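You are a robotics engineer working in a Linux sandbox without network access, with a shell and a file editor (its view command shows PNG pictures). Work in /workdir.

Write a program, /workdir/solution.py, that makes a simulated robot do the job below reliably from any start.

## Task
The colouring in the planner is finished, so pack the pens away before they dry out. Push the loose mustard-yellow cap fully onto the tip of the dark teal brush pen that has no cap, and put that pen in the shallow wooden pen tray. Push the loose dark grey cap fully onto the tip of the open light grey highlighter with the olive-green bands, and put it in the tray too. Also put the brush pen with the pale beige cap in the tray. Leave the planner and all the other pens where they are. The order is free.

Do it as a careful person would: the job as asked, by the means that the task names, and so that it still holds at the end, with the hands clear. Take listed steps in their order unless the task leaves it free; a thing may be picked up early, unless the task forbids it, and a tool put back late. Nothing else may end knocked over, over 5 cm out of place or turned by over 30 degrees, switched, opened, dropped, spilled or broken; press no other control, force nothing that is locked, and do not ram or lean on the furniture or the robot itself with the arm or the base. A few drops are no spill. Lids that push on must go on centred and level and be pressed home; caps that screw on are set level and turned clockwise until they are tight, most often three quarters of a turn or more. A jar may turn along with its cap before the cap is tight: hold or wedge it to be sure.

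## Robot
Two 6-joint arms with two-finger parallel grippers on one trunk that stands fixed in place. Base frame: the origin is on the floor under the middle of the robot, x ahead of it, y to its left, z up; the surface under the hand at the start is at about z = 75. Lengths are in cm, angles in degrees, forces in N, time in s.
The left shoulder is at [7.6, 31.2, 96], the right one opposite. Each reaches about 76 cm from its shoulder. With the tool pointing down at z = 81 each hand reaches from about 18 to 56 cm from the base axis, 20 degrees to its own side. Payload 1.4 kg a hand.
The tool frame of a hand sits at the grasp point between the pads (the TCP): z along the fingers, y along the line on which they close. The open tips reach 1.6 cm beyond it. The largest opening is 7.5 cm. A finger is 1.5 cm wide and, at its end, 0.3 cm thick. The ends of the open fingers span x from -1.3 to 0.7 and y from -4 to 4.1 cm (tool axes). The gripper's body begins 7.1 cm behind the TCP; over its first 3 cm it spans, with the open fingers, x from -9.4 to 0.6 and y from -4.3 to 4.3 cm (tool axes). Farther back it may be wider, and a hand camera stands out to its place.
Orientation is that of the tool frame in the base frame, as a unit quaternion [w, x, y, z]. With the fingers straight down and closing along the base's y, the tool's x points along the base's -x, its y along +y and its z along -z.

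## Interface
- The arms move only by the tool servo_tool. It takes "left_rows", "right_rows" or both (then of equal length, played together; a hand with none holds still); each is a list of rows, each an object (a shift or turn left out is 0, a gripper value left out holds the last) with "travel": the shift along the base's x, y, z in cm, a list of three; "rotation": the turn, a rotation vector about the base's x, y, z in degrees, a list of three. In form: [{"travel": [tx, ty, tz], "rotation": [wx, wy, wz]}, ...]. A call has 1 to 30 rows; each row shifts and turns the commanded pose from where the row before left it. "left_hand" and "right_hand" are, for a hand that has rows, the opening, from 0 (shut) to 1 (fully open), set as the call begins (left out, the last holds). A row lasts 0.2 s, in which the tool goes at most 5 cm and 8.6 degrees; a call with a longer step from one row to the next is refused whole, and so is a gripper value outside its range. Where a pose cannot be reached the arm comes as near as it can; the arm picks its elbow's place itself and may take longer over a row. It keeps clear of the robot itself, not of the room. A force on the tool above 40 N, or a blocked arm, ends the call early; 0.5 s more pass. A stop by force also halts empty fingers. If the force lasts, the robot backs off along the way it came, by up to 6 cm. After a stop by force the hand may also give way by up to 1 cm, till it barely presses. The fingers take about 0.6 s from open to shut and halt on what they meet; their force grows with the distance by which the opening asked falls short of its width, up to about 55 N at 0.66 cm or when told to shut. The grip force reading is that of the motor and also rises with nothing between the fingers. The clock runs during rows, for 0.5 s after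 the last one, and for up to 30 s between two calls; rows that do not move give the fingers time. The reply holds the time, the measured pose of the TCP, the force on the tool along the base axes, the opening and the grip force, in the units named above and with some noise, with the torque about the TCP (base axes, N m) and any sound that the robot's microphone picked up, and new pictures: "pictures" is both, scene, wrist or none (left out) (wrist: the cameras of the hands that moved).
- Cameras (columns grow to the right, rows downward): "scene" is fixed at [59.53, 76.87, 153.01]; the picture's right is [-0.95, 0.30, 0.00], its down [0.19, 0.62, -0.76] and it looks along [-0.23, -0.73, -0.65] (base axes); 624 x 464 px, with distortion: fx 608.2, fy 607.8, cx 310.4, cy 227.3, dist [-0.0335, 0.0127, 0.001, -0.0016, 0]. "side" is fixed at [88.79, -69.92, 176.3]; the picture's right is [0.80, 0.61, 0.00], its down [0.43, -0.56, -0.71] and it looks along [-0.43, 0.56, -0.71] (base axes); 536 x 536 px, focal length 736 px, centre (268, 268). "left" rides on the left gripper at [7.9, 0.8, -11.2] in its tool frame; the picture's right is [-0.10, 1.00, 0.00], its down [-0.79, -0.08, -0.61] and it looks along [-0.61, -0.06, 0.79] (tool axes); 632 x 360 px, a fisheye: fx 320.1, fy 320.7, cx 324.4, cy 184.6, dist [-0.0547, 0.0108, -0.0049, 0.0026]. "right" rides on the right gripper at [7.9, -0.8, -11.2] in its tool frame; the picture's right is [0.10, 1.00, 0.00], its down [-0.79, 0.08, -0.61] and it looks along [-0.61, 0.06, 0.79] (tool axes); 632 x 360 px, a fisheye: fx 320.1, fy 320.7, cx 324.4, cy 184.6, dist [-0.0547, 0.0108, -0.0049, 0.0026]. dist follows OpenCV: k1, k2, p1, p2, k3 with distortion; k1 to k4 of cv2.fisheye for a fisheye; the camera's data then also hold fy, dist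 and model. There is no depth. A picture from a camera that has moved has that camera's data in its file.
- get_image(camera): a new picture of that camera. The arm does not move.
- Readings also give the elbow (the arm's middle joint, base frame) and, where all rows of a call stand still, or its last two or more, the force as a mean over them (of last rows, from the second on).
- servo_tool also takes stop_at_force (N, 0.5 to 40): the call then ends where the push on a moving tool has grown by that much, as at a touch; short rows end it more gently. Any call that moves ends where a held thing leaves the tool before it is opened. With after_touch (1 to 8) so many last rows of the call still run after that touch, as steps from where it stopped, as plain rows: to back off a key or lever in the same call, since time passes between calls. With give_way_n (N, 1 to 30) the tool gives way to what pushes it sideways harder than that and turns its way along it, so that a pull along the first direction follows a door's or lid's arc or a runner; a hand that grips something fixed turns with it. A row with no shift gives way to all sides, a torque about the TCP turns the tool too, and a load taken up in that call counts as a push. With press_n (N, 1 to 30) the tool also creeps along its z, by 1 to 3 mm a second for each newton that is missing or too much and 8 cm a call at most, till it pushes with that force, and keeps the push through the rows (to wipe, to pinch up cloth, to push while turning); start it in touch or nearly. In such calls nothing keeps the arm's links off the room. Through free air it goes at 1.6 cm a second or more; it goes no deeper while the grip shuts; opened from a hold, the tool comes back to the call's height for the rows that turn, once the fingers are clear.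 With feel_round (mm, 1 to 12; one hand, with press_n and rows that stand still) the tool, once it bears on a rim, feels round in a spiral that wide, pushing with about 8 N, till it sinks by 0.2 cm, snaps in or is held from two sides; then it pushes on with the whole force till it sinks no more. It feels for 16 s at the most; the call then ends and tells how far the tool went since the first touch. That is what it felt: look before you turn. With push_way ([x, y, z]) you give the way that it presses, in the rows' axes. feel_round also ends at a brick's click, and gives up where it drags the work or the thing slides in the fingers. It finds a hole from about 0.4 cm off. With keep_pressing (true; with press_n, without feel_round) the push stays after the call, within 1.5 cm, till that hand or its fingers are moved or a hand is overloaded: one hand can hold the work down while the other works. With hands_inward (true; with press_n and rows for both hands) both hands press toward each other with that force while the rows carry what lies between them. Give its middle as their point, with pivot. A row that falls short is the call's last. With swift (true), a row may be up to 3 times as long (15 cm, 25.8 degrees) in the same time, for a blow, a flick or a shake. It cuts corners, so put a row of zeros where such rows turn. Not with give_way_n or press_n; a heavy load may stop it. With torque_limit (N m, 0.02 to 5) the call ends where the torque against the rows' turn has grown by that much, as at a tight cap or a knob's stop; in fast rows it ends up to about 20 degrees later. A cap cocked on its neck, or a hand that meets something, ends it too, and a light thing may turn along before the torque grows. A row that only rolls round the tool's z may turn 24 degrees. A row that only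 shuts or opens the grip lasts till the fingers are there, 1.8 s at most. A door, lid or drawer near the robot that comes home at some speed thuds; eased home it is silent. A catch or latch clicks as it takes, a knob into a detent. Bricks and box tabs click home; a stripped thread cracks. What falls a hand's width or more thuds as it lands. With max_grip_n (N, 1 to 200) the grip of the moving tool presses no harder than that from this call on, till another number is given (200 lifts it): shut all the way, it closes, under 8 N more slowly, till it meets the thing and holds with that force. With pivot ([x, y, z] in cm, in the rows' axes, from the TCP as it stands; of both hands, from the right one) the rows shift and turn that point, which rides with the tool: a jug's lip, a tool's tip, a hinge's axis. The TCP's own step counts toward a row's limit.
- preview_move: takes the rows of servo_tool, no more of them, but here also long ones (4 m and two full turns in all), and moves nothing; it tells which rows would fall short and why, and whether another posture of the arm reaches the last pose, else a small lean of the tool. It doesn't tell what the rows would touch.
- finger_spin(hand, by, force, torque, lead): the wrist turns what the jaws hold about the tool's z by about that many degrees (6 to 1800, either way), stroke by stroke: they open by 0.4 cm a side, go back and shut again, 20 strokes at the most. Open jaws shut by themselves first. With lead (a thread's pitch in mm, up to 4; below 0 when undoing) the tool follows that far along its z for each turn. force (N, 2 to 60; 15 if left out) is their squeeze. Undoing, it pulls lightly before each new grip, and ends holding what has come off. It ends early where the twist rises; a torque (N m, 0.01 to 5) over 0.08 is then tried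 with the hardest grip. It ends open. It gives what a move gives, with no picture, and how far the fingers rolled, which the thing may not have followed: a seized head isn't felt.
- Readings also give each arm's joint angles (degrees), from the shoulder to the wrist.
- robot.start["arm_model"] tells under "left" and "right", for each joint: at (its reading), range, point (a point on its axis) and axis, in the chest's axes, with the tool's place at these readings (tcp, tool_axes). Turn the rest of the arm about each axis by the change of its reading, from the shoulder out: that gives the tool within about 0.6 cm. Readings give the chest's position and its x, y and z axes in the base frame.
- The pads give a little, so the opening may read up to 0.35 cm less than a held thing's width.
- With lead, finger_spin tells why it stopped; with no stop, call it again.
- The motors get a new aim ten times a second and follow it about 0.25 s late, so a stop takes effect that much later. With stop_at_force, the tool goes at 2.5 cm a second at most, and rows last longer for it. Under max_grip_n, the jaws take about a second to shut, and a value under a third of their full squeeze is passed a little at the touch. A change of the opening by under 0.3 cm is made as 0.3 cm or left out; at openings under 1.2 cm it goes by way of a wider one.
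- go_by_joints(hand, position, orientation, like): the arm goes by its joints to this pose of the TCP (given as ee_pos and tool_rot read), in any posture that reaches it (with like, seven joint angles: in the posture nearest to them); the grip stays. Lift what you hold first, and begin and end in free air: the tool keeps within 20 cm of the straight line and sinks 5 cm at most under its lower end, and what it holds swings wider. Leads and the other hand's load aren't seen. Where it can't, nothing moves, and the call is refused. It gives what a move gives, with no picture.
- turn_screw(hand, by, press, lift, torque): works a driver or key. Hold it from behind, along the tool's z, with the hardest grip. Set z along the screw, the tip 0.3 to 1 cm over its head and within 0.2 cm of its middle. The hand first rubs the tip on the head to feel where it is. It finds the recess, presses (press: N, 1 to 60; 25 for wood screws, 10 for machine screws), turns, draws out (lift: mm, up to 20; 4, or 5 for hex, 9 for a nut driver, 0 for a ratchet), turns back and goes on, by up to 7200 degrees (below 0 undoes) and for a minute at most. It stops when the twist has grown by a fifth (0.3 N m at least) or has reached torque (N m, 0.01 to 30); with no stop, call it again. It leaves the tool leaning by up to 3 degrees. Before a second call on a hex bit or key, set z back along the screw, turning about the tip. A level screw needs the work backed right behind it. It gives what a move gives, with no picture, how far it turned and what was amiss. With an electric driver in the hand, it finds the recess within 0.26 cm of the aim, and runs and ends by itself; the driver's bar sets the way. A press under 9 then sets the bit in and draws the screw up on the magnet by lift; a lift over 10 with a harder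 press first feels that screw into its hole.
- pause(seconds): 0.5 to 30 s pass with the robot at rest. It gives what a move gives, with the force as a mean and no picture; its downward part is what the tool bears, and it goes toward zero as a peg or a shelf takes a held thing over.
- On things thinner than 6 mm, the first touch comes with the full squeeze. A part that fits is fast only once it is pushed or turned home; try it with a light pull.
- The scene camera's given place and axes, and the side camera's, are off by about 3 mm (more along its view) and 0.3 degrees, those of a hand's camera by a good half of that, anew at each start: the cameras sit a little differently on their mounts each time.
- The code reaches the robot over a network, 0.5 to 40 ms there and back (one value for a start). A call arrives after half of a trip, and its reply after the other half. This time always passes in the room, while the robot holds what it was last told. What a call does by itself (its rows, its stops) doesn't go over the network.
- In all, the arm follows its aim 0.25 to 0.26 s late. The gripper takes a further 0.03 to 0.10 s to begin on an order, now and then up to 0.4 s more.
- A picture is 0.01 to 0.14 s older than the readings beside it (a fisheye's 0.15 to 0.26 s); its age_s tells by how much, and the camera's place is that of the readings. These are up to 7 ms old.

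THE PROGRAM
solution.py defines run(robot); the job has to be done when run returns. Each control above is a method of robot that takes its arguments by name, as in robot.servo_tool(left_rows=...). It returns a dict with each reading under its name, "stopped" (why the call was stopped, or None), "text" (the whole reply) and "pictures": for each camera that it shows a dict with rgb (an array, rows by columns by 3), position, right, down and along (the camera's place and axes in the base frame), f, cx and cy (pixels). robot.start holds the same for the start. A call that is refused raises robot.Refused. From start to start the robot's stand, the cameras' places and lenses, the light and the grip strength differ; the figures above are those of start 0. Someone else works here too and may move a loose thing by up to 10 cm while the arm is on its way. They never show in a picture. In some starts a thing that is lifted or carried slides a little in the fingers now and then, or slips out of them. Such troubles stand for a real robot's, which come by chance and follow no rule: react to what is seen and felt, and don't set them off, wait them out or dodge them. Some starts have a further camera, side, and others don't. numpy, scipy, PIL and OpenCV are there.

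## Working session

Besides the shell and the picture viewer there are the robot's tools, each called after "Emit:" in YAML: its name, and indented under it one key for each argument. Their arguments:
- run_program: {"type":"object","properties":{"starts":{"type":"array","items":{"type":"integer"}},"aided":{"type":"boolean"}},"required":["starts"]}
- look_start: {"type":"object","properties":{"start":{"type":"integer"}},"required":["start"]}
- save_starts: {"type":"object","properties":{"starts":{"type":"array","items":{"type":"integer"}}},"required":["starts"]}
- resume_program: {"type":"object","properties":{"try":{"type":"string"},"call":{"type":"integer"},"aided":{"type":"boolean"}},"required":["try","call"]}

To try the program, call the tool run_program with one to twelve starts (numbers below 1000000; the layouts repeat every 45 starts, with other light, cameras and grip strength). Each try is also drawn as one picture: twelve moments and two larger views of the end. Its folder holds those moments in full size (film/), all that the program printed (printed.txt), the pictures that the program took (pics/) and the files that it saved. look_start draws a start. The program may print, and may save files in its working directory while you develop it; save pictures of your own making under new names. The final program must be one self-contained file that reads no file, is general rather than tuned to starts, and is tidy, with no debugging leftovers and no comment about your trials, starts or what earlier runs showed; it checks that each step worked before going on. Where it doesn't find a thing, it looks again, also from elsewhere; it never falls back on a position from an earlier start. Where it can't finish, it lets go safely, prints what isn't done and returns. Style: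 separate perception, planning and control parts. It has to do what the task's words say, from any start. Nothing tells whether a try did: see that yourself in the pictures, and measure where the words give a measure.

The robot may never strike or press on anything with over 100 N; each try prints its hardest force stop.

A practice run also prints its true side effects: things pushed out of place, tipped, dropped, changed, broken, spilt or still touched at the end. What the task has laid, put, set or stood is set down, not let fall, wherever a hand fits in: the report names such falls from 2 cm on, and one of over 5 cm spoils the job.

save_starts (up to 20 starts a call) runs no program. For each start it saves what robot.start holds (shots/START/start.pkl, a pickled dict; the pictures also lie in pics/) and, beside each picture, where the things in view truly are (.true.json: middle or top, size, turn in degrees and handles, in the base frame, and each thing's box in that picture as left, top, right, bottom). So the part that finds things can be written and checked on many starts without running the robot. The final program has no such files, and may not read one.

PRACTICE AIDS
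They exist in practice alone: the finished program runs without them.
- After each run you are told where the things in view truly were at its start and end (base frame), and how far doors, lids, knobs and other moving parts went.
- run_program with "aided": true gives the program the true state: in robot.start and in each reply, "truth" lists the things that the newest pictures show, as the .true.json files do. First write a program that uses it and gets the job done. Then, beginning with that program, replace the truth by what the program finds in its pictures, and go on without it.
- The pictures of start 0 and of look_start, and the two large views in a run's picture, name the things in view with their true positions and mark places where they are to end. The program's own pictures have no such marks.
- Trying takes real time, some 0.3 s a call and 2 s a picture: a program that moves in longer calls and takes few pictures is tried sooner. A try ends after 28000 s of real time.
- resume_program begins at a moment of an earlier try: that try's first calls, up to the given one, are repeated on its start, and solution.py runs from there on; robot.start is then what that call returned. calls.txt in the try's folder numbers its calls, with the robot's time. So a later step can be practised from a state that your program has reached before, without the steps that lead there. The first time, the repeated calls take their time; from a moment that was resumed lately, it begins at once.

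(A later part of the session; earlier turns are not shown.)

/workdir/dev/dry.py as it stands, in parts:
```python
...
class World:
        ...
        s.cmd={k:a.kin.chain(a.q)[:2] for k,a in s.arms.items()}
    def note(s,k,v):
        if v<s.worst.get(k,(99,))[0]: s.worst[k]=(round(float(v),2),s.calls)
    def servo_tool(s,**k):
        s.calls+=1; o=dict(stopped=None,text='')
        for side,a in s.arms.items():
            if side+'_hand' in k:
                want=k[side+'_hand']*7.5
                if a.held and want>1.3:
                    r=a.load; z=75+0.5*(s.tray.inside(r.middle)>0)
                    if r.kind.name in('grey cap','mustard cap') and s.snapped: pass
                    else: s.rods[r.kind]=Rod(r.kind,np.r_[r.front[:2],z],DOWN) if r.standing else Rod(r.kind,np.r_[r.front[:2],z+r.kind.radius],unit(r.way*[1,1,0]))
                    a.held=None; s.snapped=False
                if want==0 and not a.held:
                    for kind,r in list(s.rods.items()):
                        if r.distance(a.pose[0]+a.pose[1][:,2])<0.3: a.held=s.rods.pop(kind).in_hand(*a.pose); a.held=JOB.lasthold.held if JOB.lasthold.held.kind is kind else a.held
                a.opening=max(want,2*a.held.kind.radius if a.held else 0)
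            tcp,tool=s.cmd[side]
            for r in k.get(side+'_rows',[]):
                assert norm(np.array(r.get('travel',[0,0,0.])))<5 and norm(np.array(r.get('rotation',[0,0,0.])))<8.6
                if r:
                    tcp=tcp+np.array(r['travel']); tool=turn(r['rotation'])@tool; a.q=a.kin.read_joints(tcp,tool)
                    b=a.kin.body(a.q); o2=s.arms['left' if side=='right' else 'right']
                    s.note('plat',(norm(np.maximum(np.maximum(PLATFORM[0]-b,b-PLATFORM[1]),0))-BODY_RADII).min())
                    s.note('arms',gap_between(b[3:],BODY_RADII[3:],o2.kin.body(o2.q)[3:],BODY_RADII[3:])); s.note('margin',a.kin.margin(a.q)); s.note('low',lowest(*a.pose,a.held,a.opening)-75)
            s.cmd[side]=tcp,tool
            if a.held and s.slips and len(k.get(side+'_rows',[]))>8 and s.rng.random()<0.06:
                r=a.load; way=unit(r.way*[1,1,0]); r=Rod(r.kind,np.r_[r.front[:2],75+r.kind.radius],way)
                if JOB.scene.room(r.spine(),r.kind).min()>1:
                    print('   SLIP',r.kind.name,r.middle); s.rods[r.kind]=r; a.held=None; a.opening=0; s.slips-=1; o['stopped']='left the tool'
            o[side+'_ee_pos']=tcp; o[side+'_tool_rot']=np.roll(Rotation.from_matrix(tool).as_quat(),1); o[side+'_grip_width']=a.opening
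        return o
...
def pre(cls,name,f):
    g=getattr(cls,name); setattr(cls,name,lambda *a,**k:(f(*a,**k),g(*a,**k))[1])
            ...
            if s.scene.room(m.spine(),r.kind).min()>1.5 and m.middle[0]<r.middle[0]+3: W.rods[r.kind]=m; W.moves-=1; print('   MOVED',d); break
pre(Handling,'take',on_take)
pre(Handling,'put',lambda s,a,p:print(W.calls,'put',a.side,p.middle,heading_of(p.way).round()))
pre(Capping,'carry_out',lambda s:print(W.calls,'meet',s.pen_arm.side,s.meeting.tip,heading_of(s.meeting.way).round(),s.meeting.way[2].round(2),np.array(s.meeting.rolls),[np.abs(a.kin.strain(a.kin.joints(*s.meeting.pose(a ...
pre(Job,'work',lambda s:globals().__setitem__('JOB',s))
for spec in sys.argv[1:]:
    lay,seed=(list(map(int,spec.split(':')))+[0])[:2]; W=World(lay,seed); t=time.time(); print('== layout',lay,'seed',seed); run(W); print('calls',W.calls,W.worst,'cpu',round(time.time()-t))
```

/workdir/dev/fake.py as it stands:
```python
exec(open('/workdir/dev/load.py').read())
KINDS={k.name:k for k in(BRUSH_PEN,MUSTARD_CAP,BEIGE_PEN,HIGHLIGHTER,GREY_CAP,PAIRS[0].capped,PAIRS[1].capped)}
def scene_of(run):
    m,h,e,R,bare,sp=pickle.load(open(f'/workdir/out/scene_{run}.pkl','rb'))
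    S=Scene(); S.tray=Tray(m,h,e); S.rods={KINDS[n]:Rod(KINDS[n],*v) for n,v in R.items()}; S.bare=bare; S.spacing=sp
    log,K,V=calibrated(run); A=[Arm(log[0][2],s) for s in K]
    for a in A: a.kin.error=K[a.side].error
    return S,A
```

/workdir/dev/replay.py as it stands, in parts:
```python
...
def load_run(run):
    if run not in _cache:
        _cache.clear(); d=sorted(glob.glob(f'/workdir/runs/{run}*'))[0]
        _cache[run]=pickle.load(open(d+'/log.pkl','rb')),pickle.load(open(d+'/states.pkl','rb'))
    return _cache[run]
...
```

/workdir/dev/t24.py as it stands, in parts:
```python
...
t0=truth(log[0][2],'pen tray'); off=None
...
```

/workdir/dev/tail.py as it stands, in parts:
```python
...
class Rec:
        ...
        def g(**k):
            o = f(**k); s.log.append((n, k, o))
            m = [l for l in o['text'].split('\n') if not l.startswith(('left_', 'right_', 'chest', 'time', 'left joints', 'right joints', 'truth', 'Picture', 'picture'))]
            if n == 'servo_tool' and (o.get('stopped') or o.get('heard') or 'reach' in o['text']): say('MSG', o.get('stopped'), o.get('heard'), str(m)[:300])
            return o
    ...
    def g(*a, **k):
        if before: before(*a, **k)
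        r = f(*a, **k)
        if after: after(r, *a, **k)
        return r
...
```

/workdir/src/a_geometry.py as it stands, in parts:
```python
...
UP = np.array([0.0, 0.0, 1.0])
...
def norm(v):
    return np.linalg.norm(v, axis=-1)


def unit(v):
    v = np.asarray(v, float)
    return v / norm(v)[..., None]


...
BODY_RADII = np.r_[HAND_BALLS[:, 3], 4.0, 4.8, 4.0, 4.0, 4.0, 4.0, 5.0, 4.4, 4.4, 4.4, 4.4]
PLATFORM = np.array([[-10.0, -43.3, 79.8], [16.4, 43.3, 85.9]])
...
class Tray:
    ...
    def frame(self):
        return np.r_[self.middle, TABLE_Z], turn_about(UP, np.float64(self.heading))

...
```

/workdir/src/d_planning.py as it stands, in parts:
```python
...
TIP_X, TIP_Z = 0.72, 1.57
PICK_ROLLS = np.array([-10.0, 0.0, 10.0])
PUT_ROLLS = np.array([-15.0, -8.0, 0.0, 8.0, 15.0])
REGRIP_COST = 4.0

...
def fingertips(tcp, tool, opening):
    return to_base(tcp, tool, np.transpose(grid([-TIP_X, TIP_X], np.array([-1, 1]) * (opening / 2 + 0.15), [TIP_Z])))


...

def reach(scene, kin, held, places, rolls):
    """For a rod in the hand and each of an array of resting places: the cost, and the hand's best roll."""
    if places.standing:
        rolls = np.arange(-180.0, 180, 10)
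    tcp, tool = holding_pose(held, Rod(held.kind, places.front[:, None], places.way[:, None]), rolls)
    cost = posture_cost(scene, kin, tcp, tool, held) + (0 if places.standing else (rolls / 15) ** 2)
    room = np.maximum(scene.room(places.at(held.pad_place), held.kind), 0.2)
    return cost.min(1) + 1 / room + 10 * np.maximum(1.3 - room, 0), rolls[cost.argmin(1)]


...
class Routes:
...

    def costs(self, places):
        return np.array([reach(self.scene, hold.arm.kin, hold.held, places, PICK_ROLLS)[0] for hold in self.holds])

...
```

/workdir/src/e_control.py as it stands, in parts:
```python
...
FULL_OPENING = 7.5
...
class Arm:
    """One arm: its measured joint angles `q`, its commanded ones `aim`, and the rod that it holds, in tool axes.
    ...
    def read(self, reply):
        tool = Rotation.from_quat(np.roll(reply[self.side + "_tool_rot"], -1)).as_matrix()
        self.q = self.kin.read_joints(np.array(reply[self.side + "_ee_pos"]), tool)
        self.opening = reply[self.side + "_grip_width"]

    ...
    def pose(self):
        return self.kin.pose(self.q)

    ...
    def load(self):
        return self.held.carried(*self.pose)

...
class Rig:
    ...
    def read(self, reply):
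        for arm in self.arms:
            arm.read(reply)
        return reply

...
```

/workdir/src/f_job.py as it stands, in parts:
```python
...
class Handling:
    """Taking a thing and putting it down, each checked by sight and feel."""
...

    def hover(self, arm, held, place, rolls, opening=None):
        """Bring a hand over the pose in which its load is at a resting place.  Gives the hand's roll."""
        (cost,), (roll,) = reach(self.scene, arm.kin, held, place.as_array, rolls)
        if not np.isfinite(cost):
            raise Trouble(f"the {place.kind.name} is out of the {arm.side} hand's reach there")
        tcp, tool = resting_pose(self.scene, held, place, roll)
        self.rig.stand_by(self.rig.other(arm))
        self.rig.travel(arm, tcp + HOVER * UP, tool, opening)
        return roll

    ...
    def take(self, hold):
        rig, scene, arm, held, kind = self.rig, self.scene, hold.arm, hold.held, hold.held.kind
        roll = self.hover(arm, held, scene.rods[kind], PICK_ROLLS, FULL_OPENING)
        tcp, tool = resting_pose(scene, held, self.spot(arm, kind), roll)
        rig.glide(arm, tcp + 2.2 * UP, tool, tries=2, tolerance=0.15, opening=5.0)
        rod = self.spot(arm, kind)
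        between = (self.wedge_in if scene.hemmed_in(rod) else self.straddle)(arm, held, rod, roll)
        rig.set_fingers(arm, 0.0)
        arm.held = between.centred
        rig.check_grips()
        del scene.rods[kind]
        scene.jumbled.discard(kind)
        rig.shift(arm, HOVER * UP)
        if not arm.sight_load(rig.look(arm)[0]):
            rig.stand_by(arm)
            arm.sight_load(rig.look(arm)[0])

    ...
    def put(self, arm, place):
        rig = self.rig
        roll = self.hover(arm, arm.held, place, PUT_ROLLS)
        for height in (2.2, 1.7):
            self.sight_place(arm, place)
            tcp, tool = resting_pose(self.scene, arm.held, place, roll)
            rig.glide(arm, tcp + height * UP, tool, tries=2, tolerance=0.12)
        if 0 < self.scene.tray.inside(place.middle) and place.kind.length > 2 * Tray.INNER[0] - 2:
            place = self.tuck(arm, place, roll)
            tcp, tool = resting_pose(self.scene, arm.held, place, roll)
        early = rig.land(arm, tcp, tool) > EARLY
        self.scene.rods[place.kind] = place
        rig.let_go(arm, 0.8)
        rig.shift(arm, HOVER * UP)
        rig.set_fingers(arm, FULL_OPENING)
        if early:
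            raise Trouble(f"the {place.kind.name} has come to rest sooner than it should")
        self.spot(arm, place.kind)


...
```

```bash
cd /workdir; cat > dev/t58.py <<'EOF'
# every closing on a lying thing: landing, tip heights, roll, and how the hand moved while the fingers shut
exec(open('/workdir/dev/replay.py').read())
import re
rows=[]
for run in sys.argv[1:]:
    log,states=load_run(run); notes=open(f'/workdir/runs/{run}/notes.txt').read()
    takes=[(int(a),b) for a,b in re.findall(r'\[(\d+) t\d+\] TAKE (.*)',notes)]; lands={int(a):float(b) for a,b in re.findall(r'\[(\d+) t\d+\]   land (.*)',notes)}
    err=pickle.loads(states[-1][2])['err']; A=[Arm(log[0][2],s) for s in('left','right')]
    for a,e in zip(A,err): a.kin.error=e
    for n,(name,k,o) in enumerate(log):
        for a in A:
            if k.get(a.side+'_hand',1)==0 and n-1 in lands:
                a.read(log[n-1][2]); t0,R=a.pose; tips=fingertips(t0,R,a.opening)[:,2]; w0=a.opening; a.read(o); t1,_=a.pose
                what=[b for m,b in takes if m<=n][-1]
                rows.append((t1[2]-t0[2],f"{run[4:]} {n} {what[:34]:34s} land {lands[n-1]:5.2f} tips {tips.reshape(2,2).min(0)-75} roll {np.degrees(np.arcsin(R[2,1])):4.0f} move {(t1-t0)@np.c_[unit(np.cross(R[:,1],UP)),R[:,1],UP]} w {a.opening} fz {log[n-1][2][a.side+'_contact_force'][2]} at {t0[:2].round()}"))
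rows.sort(key=lambda r:-r[0])
for r in rows[:16]: print(r[1])
print(len(rows),np.percentile([r[0] for r in rows],[0,10,50,90,100]))
print(); 
for r in rows:
    if 'mustard cap right' in r[1]: print(r[1])
EOF
python3 dev/t58.py $(ls runs | grep -E "^(022|023)_") | sed -E 's/ +/ /g'
```

```text
start38 170 mustard cap right back 4.0 way [1. land 0.30 tips [0.75 0.12] roll -10 move [-0.13 -0.48 0.7 ] w 0.0 fz 2.7 at [32. 18.]
start26 173 mustard cap right back 4.0 way [1. land 0.45 tips [0.89 0.27] roll -10 move [0.03 0.01 0.26] w 1.03 fz 1.9 at [35. 18.]
start21 145 mustard cap right back 4.0 way [0. land 0.09 tips [ 0.53 -0.1 ] roll -10 move [-0.03 -0.05 0.15] w 1.04 fz 1.1 at [36. 23.]
start37 145 open brush pen left back 12.5 way land -0.08 tips [-0.09 -0.09] roll -0 move [0.09 0.02 0.04] w 0.9 fz 1.7 at [46. 21.]
start30 171 mustard cap right back 4.0 way [1. land 0.07 tips [0.07 0.07] roll 0 move [-0.05 -0.39 0.02] w 1.18 fz 2.6 at [33. 14.]
start25 239 beige-capped pen left back 13.2 wa land 0.17 tips [0.17 0.17] roll -0 move [ 0.12 -0.1 0.02] w 0.9 fz 1.8 at [49. 17.]
start26 226 open brush pen left back 4.9 way [ land -0.02 tips [-0.02 -0.03] roll -0 move [0.04 0.12 0.02] w 0.9 fz 3.3 at [47. 29.]
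start25 170 mustard cap left back 4.0 way [1. land 0.18 tips [0.18 0.18] roll -0 move [ 0.01 -0.06 0.02] w 1.18 fz 5.6 at [36. 34.]
start20 258 beige-capped pen left back 13.4 wa land -0.31 tips [-0.31 -0.31] roll -0 move [0.03 0.01 0.02] w 0.88 fz 0.0 at [59. 17.]
start33 238 beige-capped pen left back 8.1 way land -0.08 tips [-0.08 -0.09] roll -0 move [ 0.02 -0.08 0.02] w 0.88 fz 0.3 at [59. 10.]
start39 242 beige-capped pen left back 8.1 way land 0.01 tips [0.01 0.02] roll 0 move [ 0.1 -0.01 0.02] w 0.88 fz 1.6 at [59. 16.]
start24 175 open brush pen left back 4.9 way [ land 0.11 tips [0.1 0.12] roll 0 move [-0.06 -0.07 0.02] w 0.9 fz 3.1 at [42. 26.]
start27 271 beige-capped pen left back 8.1 way land -0.03 tips [-0.03 -0.04] roll -0 move [0.04 0.01 0.02] w 0.88 fz 1.3 at [59. 10.]
start22 149 open brush pen left back 4.9 way [ land -0.19 tips [-0.19 -0.19] roll -0 move [ 0.07 -0.03 0.02] w 0.9 fz 0.9 at [48. 21.]
start38 283 beige-capped pen left back 8.1 way land 0.11 tips [0.11 0.11] roll -0 move [ 0.11 -0.02 0.02] w 0.88 fz 3.9 at [59. 16.]
start35 71 open highlighter left back 4.3 way land 0.18 tips [0.6 0.01] roll -10 move [ 0.03 -0.14 0.02] w 0.97 fz 2.3 at [ 30. -21.]
152 [-0.22 -0.03 -0. 0.02 0.7 ]

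start38 170 mustard cap right back 4.0 way [1. land 0.30 tips [0.75 0.12] roll -10 move [-0.13 -0.48 0.7 ] w 0.0 fz 2.7 at [32. 18.]
start26 173 mustard cap right back 4.0 way [1. land 0.45 tips [0.89 0.27] roll -10 move [0.03 0.01 0.26] w 1.03 fz 1.9 at [35. 18.]
start21 145 mustard cap right back 4.0 way [0. land 0.09 tips [ 0.53 -0.1 ] roll -10 move [-0.03 -0.05 0.15] w 1.04 fz 1.1 at [36. 23.]
start30 171 mustard cap right back 4.0 way [1. land 0.07 tips [0.07 0.07] roll 0 move [-0.05 -0.39 0.02] w 1.18 fz 2.6 at [33. 14.]
start26 214 mustard cap right back 4.0 way [0. land 0.13 tips [0.14 0.13] roll -0 move [ 0.03 -0.02 0. ] w 1.18 fz 5.5 at [ 26. -43.]
start32 191 mustard cap right back 4.0 way [1. land 0.28 tips [0.72 0.09] roll -10 move [-0.06 -0.14 -0. ] w 1.15 fz 1.6 at [33. 18.]
start39 170 mustard cap right back 4.0 way [1. land 0.33 tips [0.75 0.16] roll -10 move [-0.01 -0.24 -0.01] w 1.16 fz 3.2 at [32. 18.]
start24 164 mustard cap right back 4.0 way [1. land 0.06 tips [0.06 0.06] roll -0 move [-0.02 -0.05 -0.01] w 1.17 fz 2.1 at [31. 14.]
start24 205 mustard cap right back 4.0 way [1. land -0.01 tips [-0.02 -0.02] roll 0 move [-0.05 -0.01 -0.01] w 1.17 fz 5.2 at [ 30. -26.]
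start29 165 mustard cap right back 4.0 way [1. land 0.19 tips [0.64 0. ] roll -10 move [ 0.1 -0.02 -0.01] w 1.15 fz 0.0 at [33. 18.]
start23 168 mustard cap right back 4.0 way [1. land 0.13 tips [ 0.57 -0.04] roll -10 move [-0.01 0. -0.02] w 1.15 fz 2.9 at [30. 18.]
start35 172 mustard cap right back 4.0 way [1. land 0.24 tips [0.69 0.05] roll -11 move [ 0. 0.09 -0.02] w 1.16 fz 1.1 at [32. 19.]
start33 168 mustard cap right back 4.0 way [1. land 0.20 tips [0.21 0.19] roll -0 move [-0. -0.05 -0.03] w 1.2 fz 2.2 at [33. 13.]
start27 175 mustard cap right back 4.0 way [1. land 0.12 tips [0.14 0.1 ] roll -1 move [ 0.05 -0. -0.03] w 1.17 fz 1.4 at [33. 13.]
start37 168 mustard cap right back 4.0 way [1. land 0.28 tips [0.72 0.09] roll -10 move [ 0.07 0.09 -0.1 ] w 1.15 fz 1.9 at [33. 18.]
start38 212 mustard cap right back 4.0 way [1. land 0.27 tips [0.7 0.1] roll -10 move [-0.05 -0.07 -0.13] w 1.02 fz 1.1 at [33. 19.]
start20 169 mustard cap right back 4.0 way [1. land 0.29 tips [0.74 0.11] roll -10 move [ 0.04 0.34 -0.22] w 1.01 fz 2.5 at [33. 19.]
```

```bash
cd /workdir; grep -n "PICK_ROLLS\|PUT_ROLLS\|rolls" src/d_planning.py src/f_job.py | grep -v "meeting\|Meeting" | cut -c1-170; python3 - <<'EOF'
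def sub(fn, a, b, n=1):
    s=open(fn).read(); assert s.count(a)==n,(fn,a,s.count(a)); open(fn,'w').write(s.replace(a,b))
d='src/d_planning.py'; f='src/f_job.py'
sub(d,'''PICK_ROLLS = np.array([-10.0, 0.0, 10.0])
PUT_ROLLS = np.array([-15.0, -8.0, 0.0, 8.0, 15.0])
''','''ROLLS = np.array([-10.0, -5.0, 0.0, 5.0, 10.0])  # the more a hand rolls, the higher up one finger meets a lying thing
''')
sub(d,'''def reach(scene, kin, held, places, rolls):''','''def reach(scene, kin, held, places):''')
sub(d,'''    if places.standing:
        rolls = np.arange(-180.0, 180, 10)
''','''    rolls = np.arange(-180.0, 180, 10) if places.standing else ROLLS
''')
sub(d,"(0 if places.standing else (rolls / 15) ** 2)","(0 if places.standing else np.abs(rolls / 6.5) ** 3)")
sub(d,", places, PICK_ROLLS)",", places)")
sub(f,"def hover(self, arm, held, place, rolls, opening=None):","def hover(self, arm, held, place, opening=None):")
sub(f,"place.as_array, rolls)","place.as_array)")
sub(f,"PICK_ROLLS, FULL_OPENING","FULL_OPENING")
sub(f,", PUT_ROLLS)",")",3)
s=open('dev/dry.py').read()
s=s.replace("pre(Handling,'take',on_take)","pre(Handling,'take',on_take)\n_h=Handling.hover\ndef hov(*a,**k):\n    r=_h(*a,**k)\n    if r: print('      roll',r)\n    return r\nHandling.hover=hov")
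open('dev/dry.py','w').write(s)
EOF
dev/build.sh dev/tail.py; (timeout 550 python3 dev/dry.py 0 1 > out/dry01.txt 2>&1 &) ; timeout 550 python3 dev/dry.py 2 3 > out/dry23.txt 2>&1; sleep 5; cat out/dry01.txt out/dry23.txt | sed -E 's/np.float64//g; s/ +/ /g'
```

```text
src/d_planning.py:10:PICK_ROLLS = np.array([-10.0, 0.0, 10.0])
src/d_planning.py:11:PUT_ROLLS = np.array([-15.0, -8.0, 0.0, 8.0, 15.0])
src/d_planning.py:83:def reach(scene, kin, held, places, rolls):
src/d_planning.py:86:        rolls = np.arange(-180.0, 180, 10)
src/d_planning.py:87:    tcp, tool = holding_pose(held, Rod(held.kind, places.front[:, None], places.way[:, None]), rolls)
src/d_planning.py:88:    cost = posture_cost(scene, kin, tcp, tool, held) + (0 if places.standing else (rolls / 15) ** 2)
src/d_planning.py:90:    return cost.min(1) + 1 / room + 10 * np.maximum(1.3 - room, 0), rolls[cost.argmin(1)]
src/d_planning.py:191:        return np.array([reach(self.scene, hold.arm.kin, hold.held, places, PICK_ROLLS)[0] for hold in self.holds])
src/d_planning.py:217:    """Where pen and cap are brought together: the pen's tip, its direction, and the rolls of both hands.
src/d_planning.py:222:    rolls: tuple
src/d_planning.py:229:        return holding_pose(held, Rod(held.kind, self.tip - gap * self.push(role), self.push(role)), self.rolls[role])
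src/f_job.py:23:    def hover(self, arm, held, place, rolls, opening=None):
src/f_job.py:25:        (cost,), (roll,) = reach(self.scene, arm.kin, held, place.as_array, rolls)
src/f_job.py:78:        roll = self.hover(arm, held, scene.rods[kind], PICK_ROLLS, FULL_OPENING)
src/f_job.py:118:        roll = self.hover(arm, arm.held, place, PUT_ROLLS)
src/f_job.py:328:        costs = self.scatter(costs + reach(self.scene, arm.kin, arm.held, places, PUT_ROLLS)[0])
src/f_job.py:377:            return (reach(self.scene, hold.arm.kin, hold.held, places, PUT_ROLLS)[0] + costs).min()
2219 solution.py
== layout 0 seed 0
30 take open highlighter right back 4.3 [1. 0. 0.] at [ 38.54 -22.86 75.59]
39 put right [38. -6. 76.05] 180.0
49 take grey cap right back 2.9 [0.64 0. 0.77] at [ 44.64 -30.92 76.85]
 roll 90.0
58 take open highlighter left back 4.3 [1. 0. 0.] at [37.99 -6.02 76.05]
68 meet left [31. 24. 82.] -60.0 0.26 [-30. -50.] [(15.0), (7.0)]
95 put left [37.8 -6.9 76.05] -180.0
106 take mustard cap left back 4.0 [-1. -0. -0.] at [42.63 28.25 75.59]
115 put left [30. 20. 75.61] -100.0
125 take open brush pen left back 12.6 [-0.98 -0. 0.21] at [54.17 21.17 75.55]
134 put left [46. 26. 75.5] 80.0
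144 take mustard cap right back 3.9 [ 0.91 0. -0.41] at [30. 20. 75.61]
155 take open brush pen left back 4.9 [1. 0. 0.] at [45.99 26. 75.5 ]
166 meet left [34. 15. 82.] 45.0 0.0 [-10. -60.] [(15.0), (13.0)]
194 put left [37.8 -4.15 76. ] -180.0
208 take beige-capped pen left back 9.7 [-0.84 -0. 0.54] at [63.12 15.83 75.61]
217 put left [37.8 -9.66 76. ] 0.0
All three pens lie capped in the tray.
calls 261 {'plat': (3.54, 238), 'arms': (2.23, 193), 'margin': (3.32, 1), 'low': (-0.56, 113)} cpu 29
== layout 1 seed 0
30 take open highlighter right back 6.2 [1. 0. 0.] at [ 34.04 -27.56 75.63]
39 put right [ 34. -10. 76.05] 180.0
49 take grey cap right back 2.9 [0.64 0. 0.77] at [ 40.22 -35.54 76.82]
 roll 80.0
58 take open highlighter left back 4.3 [1. 0. 0.] at [ 34. -10.01 76.05]
68 meet left [34. 18. 82.] -75.0 0.26 [-20. -60.] [(15.0), (7.0)]
94 put left [ 33.19 -11.65 76.05] 180.0
 roll 5.0
105 take mustard cap left back 2.4 [-1. -0. -0.] at [37.63 23.53 75.59]
114 put left [34. 14. 75.61] -20.0
124 take open brush pen left back 12.5 [-1. -0. -0.] at [49.16 16.57 75.55]
133 put left [44. 22. 75.5] 80.0
143 take mustard cap right back 4.0 [1. 0. 0.] at [34. 13.99 75.61]
153 take open brush pen left back 4.9 [1. 0. 0.] at [44. 21.99 75.5 ]
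164 meet left [31. -9. 82.] 150.0 0.0 [60. 10.] [(14.0), (15.0)]
193 put left [33.19 -8.92 76. ] 180.0
208 take beige-capped pen left back 8.1 [-0.91 -0. 0.41] at [58.11 11.39 75.58]
217 put left [ 33.19 -14.38 76. ] -0.0
All three pens lie capped in the tray.
calls 261 {'plat': (0.61, 226), 'arms': (4.92, 182), 'margin': (8.01, 2), 'low': (-0.53, 163)} cpu 39
== layout 2 seed 0
30 take open highlighter right back 6.2 [0.98 0. 0.21] at [ 28.79 -22.87 75.61]
39 put right [28. -6. 76.05] 180.0
49 take grey cap right back 2.9 [0.64 0. 0.77] at [ 34.86 -30.89 76.81]
 roll 90.0
58 take open highlighter left back 4.3 [0.98 0. 0.21] at [28. -6. 76.05]
68 meet left [43. 15. 82.] -90.0 0.26 [-10. -70.] [(14.0), (7.0)]
94 put left [28.01 -6.9 76.05] 179.0
105 take mustard cap left back 2.4 [-1. -0. -0.] at [32.96 28.18 75.57]
114 put left [28. 20. 75.61] -80.0
124 take open brush pen left back 12.5 [-1. -0. -0.] at [44.37 21.09 75.54]
133 put left [38. 26. 75.5] -100.0
143 take mustard cap right back 3.9 [ 0.91 0. -0.41] at [28. 20. 75.61]
154 take open brush pen left back 4.9 [1. 0. 0.] at [38. 26.01 75.5 ]
165 meet left [34. 15. 79.6] 45.0 0.0 [-10. -60.] [(15.0), (13.0)]
194 put left [38. 22. 75.5] -160.0
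205 take capped brush pen left back 9.4 [1. 0. 0.] at [38. 22.01 75.5 ]
214 put left [28.04 -4.15 76. ] 179.0
227 take beige-capped pen left back 13.3 [-0.98 -0. 0.21] at [53.39 15.76 75.58]
236 put left [46. 22. 75.5] -60.0
246 take beige-capped pen left back 9.4 [-1. -0. -0.] at [46. 22.01 75.5 ]
255 put left [27.98 -9.66 76. ] -1.0
All three pens lie capped in the tray.
calls 299 {'plat': (0.95, 264), 'arms': (2.21, 194), 'margin': (2.58, 2), 'low': (-0.53, 56)} cpu 37
== layout 3 seed 0
30 take open highlighter right back 6.2 [1. 0. 0.] at [ 33.77 -23.27 75.61]
39 put right [34. -8. 76.05] 180.0
49 take grey cap right back 2.9 [0.64 0. 0.77] at [ 39.92 -31.31 76.84]
 roll 90.0
58 take open highlighter left back 4.3 [1. 0. 0.] at [34.01 -8. 76.05]
68 meet left [34. 24. 82.] -75.0 0.26 [-20. -60.] [(15.0), (7.0)]
94 put left [32.97 -7.3 76.05] -180.0
105 take mustard cap left back 4.0 [-1. -0. -0.] at [37.68 27.87 75.6 ]
114 put left [38. 32. 75.61] -80.0
124 take open brush pen left back 12.6 [-0.98 -0. 0.21] at [49.2 20.83 75.57]
133 put left [48. 4. 75.5] -100.0
143 take mustard cap left back 4.0 [1. 0. 0.] at [38. 32. 75.61]
153 take open brush pen right back 4.9 [ 0.98 0. -0.21] at [48. 3.99 75.5 ]
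163 meet right [31. 15. 82.] -135.0 0.0 [-60. -10.] [(14.0), (15.0)]
192 put right [ 44. -20. 75.5] -160.0
204 take capped brush pen right back 9.4 [1. 0. 0.] at [ 44. -20.01 75.5 ]
213 put right [ 32.97 -10.06 76. ] -180.0
226 take beige-capped pen left back 8.1 [-0.91 -0. 0.41] at [58.22 15.55 75.64]
236 put left [32.97 -4.55 76. ] 0.0
All three pens lie capped in the tray.
calls 279 {'plat': (1.59, 242), 'arms': (3.55, 192), 'margin': (8.51, 195), 'low': (-0.53, 152)} cpu 38
```

```bash
cd /workdir; python3 - <<'EOF'
s=open('dev/dry.py').read()
s=s.replace("    def note(s,k,v):\n        if v<s.worst.get(k,(99,))[0]: s.worst[k]=(round(float(v),2),s.calls)","    def note(s,k,v,*x):\n        if v<s.worst.get(k,(99,))[0]: s.worst[k]=(round(float(v),2),s.calls,*x)")
s=s.replace("s.note('plat',(norm(np.maximum(np.maximum(PLATFORM[0]-b,b-PLATFORM[1]),0))-BODY_RADII).min())","g=norm(np.maximum(np.maximum(PLATFORM[0]-b,b-PLATFORM[1]),0))-BODY_RADII; s.note('plat',g.min(),side,int(g.argmin()),b[g.argmin()].round(1),a.pose[0].round(1))")
open('dev/dry.py','w').write(s)
EOF
(timeout 550 python3 dev/dry.py 1 > out/dry01.txt 2>&1 &) ; timeout 550 python3 dev/dry.py 2 > out/dry23.txt 2>&1; sleep 5; cat out/dry01.txt out/dry23.txt | grep calls
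```

```text
calls 261 {'plat': (0.61, 226, 'left', 7, array([ 19.4, -14.4,  84.4]), array([ 33.5, -14.4,  78.2])), 'arms': (4.92, 182), 'margin': (8.01, 2), 'low': (-0.53, 163)} cpu 38
calls 299 {'plat': (0.95, 264, 'left', 7, array([17.9, -9.5, 88.9]), array([27.5, -9.6, 76.9])), 'arms': (2.21, 194), 'margin': (2.58, 2), 'low': (-0.53, 56)} cpu 37
```

```bash
cd /workdir; cat > dev/t59.py <<'EOF'
# things that changed place while no hand was near them
import pickle,sys,glob,numpy as np
for run in sys.argv[1:]:
    log=pickle.load(open(f'/workdir/runs/{run}/log.pkl','rb')); last={}; out=[]
    for n,(_,k,o) in enumerate(log):
        for t in o.get('truth',[]):
            if 'centre' not in t: continue
            c=np.array(t['centre']); nm=t['name']
            if nm in last and np.linalg.norm(c-last[nm][0])>1.0:
                m=last[nm][1]; p=last[nm][0]
                near=min(np.linalg.norm(np.array(log[j][2][s+'_ee_pos'])-p) for j in range(max(m-1,0),n+1) for s in('left','right'))
                if near>(6 if 'cap' in nm and False else 14) or (p[2]<76.95 and c[2]<76.95 and near>11): out.append(f"{nm} {m}->{n} {p}->{c} near {near:.0f}")
            last[nm]=(c,n)
    print(run,out[:4],flush=True)
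EOF
python3 dev/t59.py $(ls runs | grep -E "^(019|022|023)_") | grep -v "\[\]$" | cut -c1-400
```

```text
019_start10 ['binder clip lever 13->27 [55.1  8.1 76.5]->[ 66.6 -17.8  76.5] near 22', 'wire binder clip 13->27 [54.8  9.2 75.2]->[ 67.  -18.9  75.2] near 22', 'binder clip lever 87->105 [ 66.6 -17.8  76.5]->[55.1  8.1 76.5] near 26', 'wire binder clip 87->113 [ 67.  -18.9  75.2]->[54.8  9.2 75.2] near 27']
019_start11 ['binder clip lever 13->27 [60.1  8.1 76.5]->[ 71.6 -17.9  76.5] near 24', 'binder clip lever 28->139 [ 71.6 -17.9  76.5]->[60.1  8.1 76.5] near 29']
019_start14 ['binder clip lever 13->27 [55.1  8.1 76.5]->[ 66.6 -17.8  76.5] near 22', 'wire binder clip 13->27 [54.8  9.2 75.2]->[ 67.  -18.9  75.2] near 22', 'binder clip lever 28->140 [ 66.6 -17.8  76.5]->[55.1  8.1 76.5] near 25', 'wire binder clip 28->140 [ 67.  -18.9  75.2]->[54.8  9.2 75.2] near 26']
019_start15 ['binder clip lever 13->27 [60.1  8.1 76.5]->[ 71.6 -17.9  76.5] near 24', 'binder clip lever 28->137 [ 71.6 -17.9  76.5]->[60.1  8.1 76.5] near 29', 'binder clip lever 184->199 [60.1  8.1 76.5]->[ 71.6 -17.9  76.5] near 27', 'binder clip lever 200->214 [ 71.6 -17.9  76.5]->[60.1  8.1 76.5] near 30']
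019_start18 ['binder clip lever 13->27 [55.1  8.1 76.5]->[ 66.6 -17.8  76.5] near 22', 'wire binder clip 13->27 [54.8  9.2 75.2]->[ 67.  -18.9  75.2] near 22', 'binder clip lever 28->137 [ 66.6 -17.8  76.5]->[55.1  8.1 76.5] near 25', 'wire binder clip 28->137 [ 67.  -18.9  75.2]->[54.8  9.2 75.2] near 26']
019_start19 ['binder clip lever 13->27 [60.1  8.1 76.5]->[ 71.6 -17.9  76.5] near 24', 'binder clip lever 28->146 [ 71.6 -17.9  76.5]->[60.1  8.1 76.5] near 29', 'binder clip lever 277->291 [60.1  8.1 76.5]->[ 71.6 -17.9  76.5] near 26']
022_start22 ['binder clip lever 13->27 [55.1  8.1 76.5]->[ 66.6 -17.8  76.5] near 22', 'wire binder clip 13->27 [54.8  9.2 75.2]->[ 67.  -18.9  75.2] near 22', 'binder clip lever 28->141 [ 66.6 -17.8  76.5]->[55.1  8.1 76.5] near 25', 'wire binder clip 27->141 [ 67.  -18.9  75.2]->[54.8  9.2 75.2] near 26']
022_start23 ['binder clip lever 13->27 [60.1  8.1 76.5]->[ 71.6 -17.9  76.5] near 24', 'binder clip lever 28->138 [ 71.6 -17.9  76.5]->[60.1  8.1 76.5] near 29']
022_start24 ['binder clip lever 144->349 [60.1  3.1 76.5]->[ 71.6 -22.9  76.5] near 20', 'binder clip lever 455->470 [ 71.6 -22.9  76.5]->[60.1  3.1 76.5] near 30']
022_start25 ['binder clip lever 13->27 [55.1  8.1 76.5]->[ 66.6 -17.8  76.5] near 22', 'wire binder clip 13->27 [54.8  9.2 75.2]->[ 67.  -18.9  75.2] near 22', 'binder clip lever 28->137 [ 66.6 -17.8  76.5]->[55.1  8.1 76.5] near 25', 'wire binder clip 28->137 [ 67.  -18.9  75.2]->[54.8  9.2 75.2] near 26']
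022_start26 ['binder clip lever 13->27 [60.1  8.1 76.5]->[ 71.6 -17.9  76.5] near 24', 'binder clip lever 28->141 [ 71.6 -17.9  76.5]->[60.1  8.1 76.5] near 29', 'binder clip lever 188->202 [60.1  8.1 76.5]->[ 71.6 -17.9  76.5] near 26', 'binder clip lever 203->218 [ 71.6 -17.9  76.5]->[60.1  8.1 76.5] near 31']
022_start28 ['binder clip lever 13->27 [55.1  8.1 76.5]->[ 66.6 -17.8  76.5] near 22', 'wire binder clip 13->27 [54.8  9.2 75.2]->[ 67.  -18.9  75.2] near 22', 'binder clip lever 28->142 [ 66.6 -17.8  76.5]->[55.1  8.1 76.5] near 25', 'wire binder clip 28->142 [ 67.  -18.9  75.2]->[54.8  9.2 75.2] near 26']
022_start29 ['binder clip lever 13->27 [60.1  8.1 76.5]->[ 71.6 -17.9  76.5] near 24', 'binder clip lever 28->136 [ 71.6 -17.9  76.5]->[60.1  8.1 76.5] near 29', 'binder clip lever 265->279 [60.1  8.1 76.5]->[ 71.6 -17.9  76.5] near 27']
023_start30 ['binder clip lever 274->288 [60.1  3.1 76.5]->[ 71.6 -22.9  76.5] near 30']
023_start31 ['binder clip lever 13->27 [55.1  8.1 76.5]->[ 66.6 -17.8  76.5] near 22', 'wire binder clip 13->27 [54.8  9.2 75.2]->[ 67.  -18.9  75.2] near 22', 'binder clip lever 28->73 [ 66.6 -17.8  76.5]->[55.1  8.1 76.5] near 25', 'wire binder clip 28->73 [ 67.  -18.9  75.2]->[54.8  9.2 75.2] near 26']
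023_start32 ['binder clip lever 13->27 [60.1  8.1 76.5]->[ 71.6 -17.9  76.5] near 24', 'binder clip lever 28->161 [ 71.6 -17.9  76.5]->[60.1  8.1 76.5] near 29', 'binder clip lever 207->221 [60.1  8.1 76.5]->[ 71.6 -17.9  76.5] near 26', 'wire binder clip 207->221 [59.8  9.2 75.2]->[ 72.  -18.9  75.2] near 25']
023_start34 ['binder clip lever 13->27 [55.1  8.1 76.5]->[ 66.6 -17.8  76.5] near 22', 'wire binder clip 13->27 [54.8  9.2 75.2]->[ 67.  -18.9  75.2] near 22', 'binder clip lever 28->76 [ 66.6 -17.8  76.5]->[55.1  8.1 76.5] near 25', 'wire binder clip 28->76 [ 67.  -18.9  75.2]->[54.8  9.2 75.2] near 26']
023_start35 ['binder clip lever 13->27 [60.1  8.1 76.5]->[ 71.6 -17.9  76.5] near 24', 'binder clip lever 28->142 [ 71.6 -17.9  76.5]->[60.1  8.1 76.5] near 29', 'binder clip lever 296->310 [60.1  8.1 76.5]->[ 71.6 -17.9  76.5] near 26', 'wire binder clip 296->310 [59.8  9.2 75.2]->[ 72.  -18.9  75.2] near 25']
023_start36 ['binder clip lever 13->27 [55.1  8.1 76.5]->[ 66.6 -17.8  76.5] near 22', 'wire binder clip 13->27 [54.8  9.2 75.2]->[ 67.  -18.9  75.2] near 22', 'binder clip lever 28->73 [ 66.6 -17.8  76.5]->[55.1  8.1 76.5] near 25', 'wire binder clip 28->73 [ 67.  -18.9  75.2]->[54.8  9.2 75.2] near 26']
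023_start37 ['binder clip lever 13->27 [60.1  8.1 76.5]->[ 71.6 -17.9  76.5] near 24', 'binder clip lever 28->138 [ 71.6 -17.9  76.5]->[60.1  8.1 76.5] near 29', 'binder clip lever 274->289 [60.1  8.1 76.5]->[ 71.6 -17.9  76.5] near 26', 'wire binder clip 274->289 [59.8  9.2 75.2]->[ 72.  -18.9  75.2] near 25']
023_start38 ['binder clip lever 13->27 [60.1  8.1 76.5]->[ 71.6 -17.9  76.5] near 24', 'binder clip lever 28->140 [ 71.6 -17.9  76.5]->[60.1  8.1 76.5] near 29', 'binder clip lever 184->198 [60.1  8.1 76.5]->[ 71.6 -17.9  76.5] near 26', 'wire binder clip 184->198 [59.8  9.2 75.2]->[ 72.  -18.9  75.2] near 25']
023_start39 ['binder clip lever 13->27 [60.1  8.1 76.5]->[ 71.6 -17.9  76.5] near 24', 'binder clip lever 28->138 [ 71.6 -17.9  76.5]->[60.1  8.1 76.5] near 29', 'binder clip lever 274->288 [60.1  8.1 76.5]->[ 71.6 -17.9  76.5] near 25', 'wire binder clip 274->288 [59.8  9.2 75.2]->[ 72.  -18.9  75.2] near 25']
```

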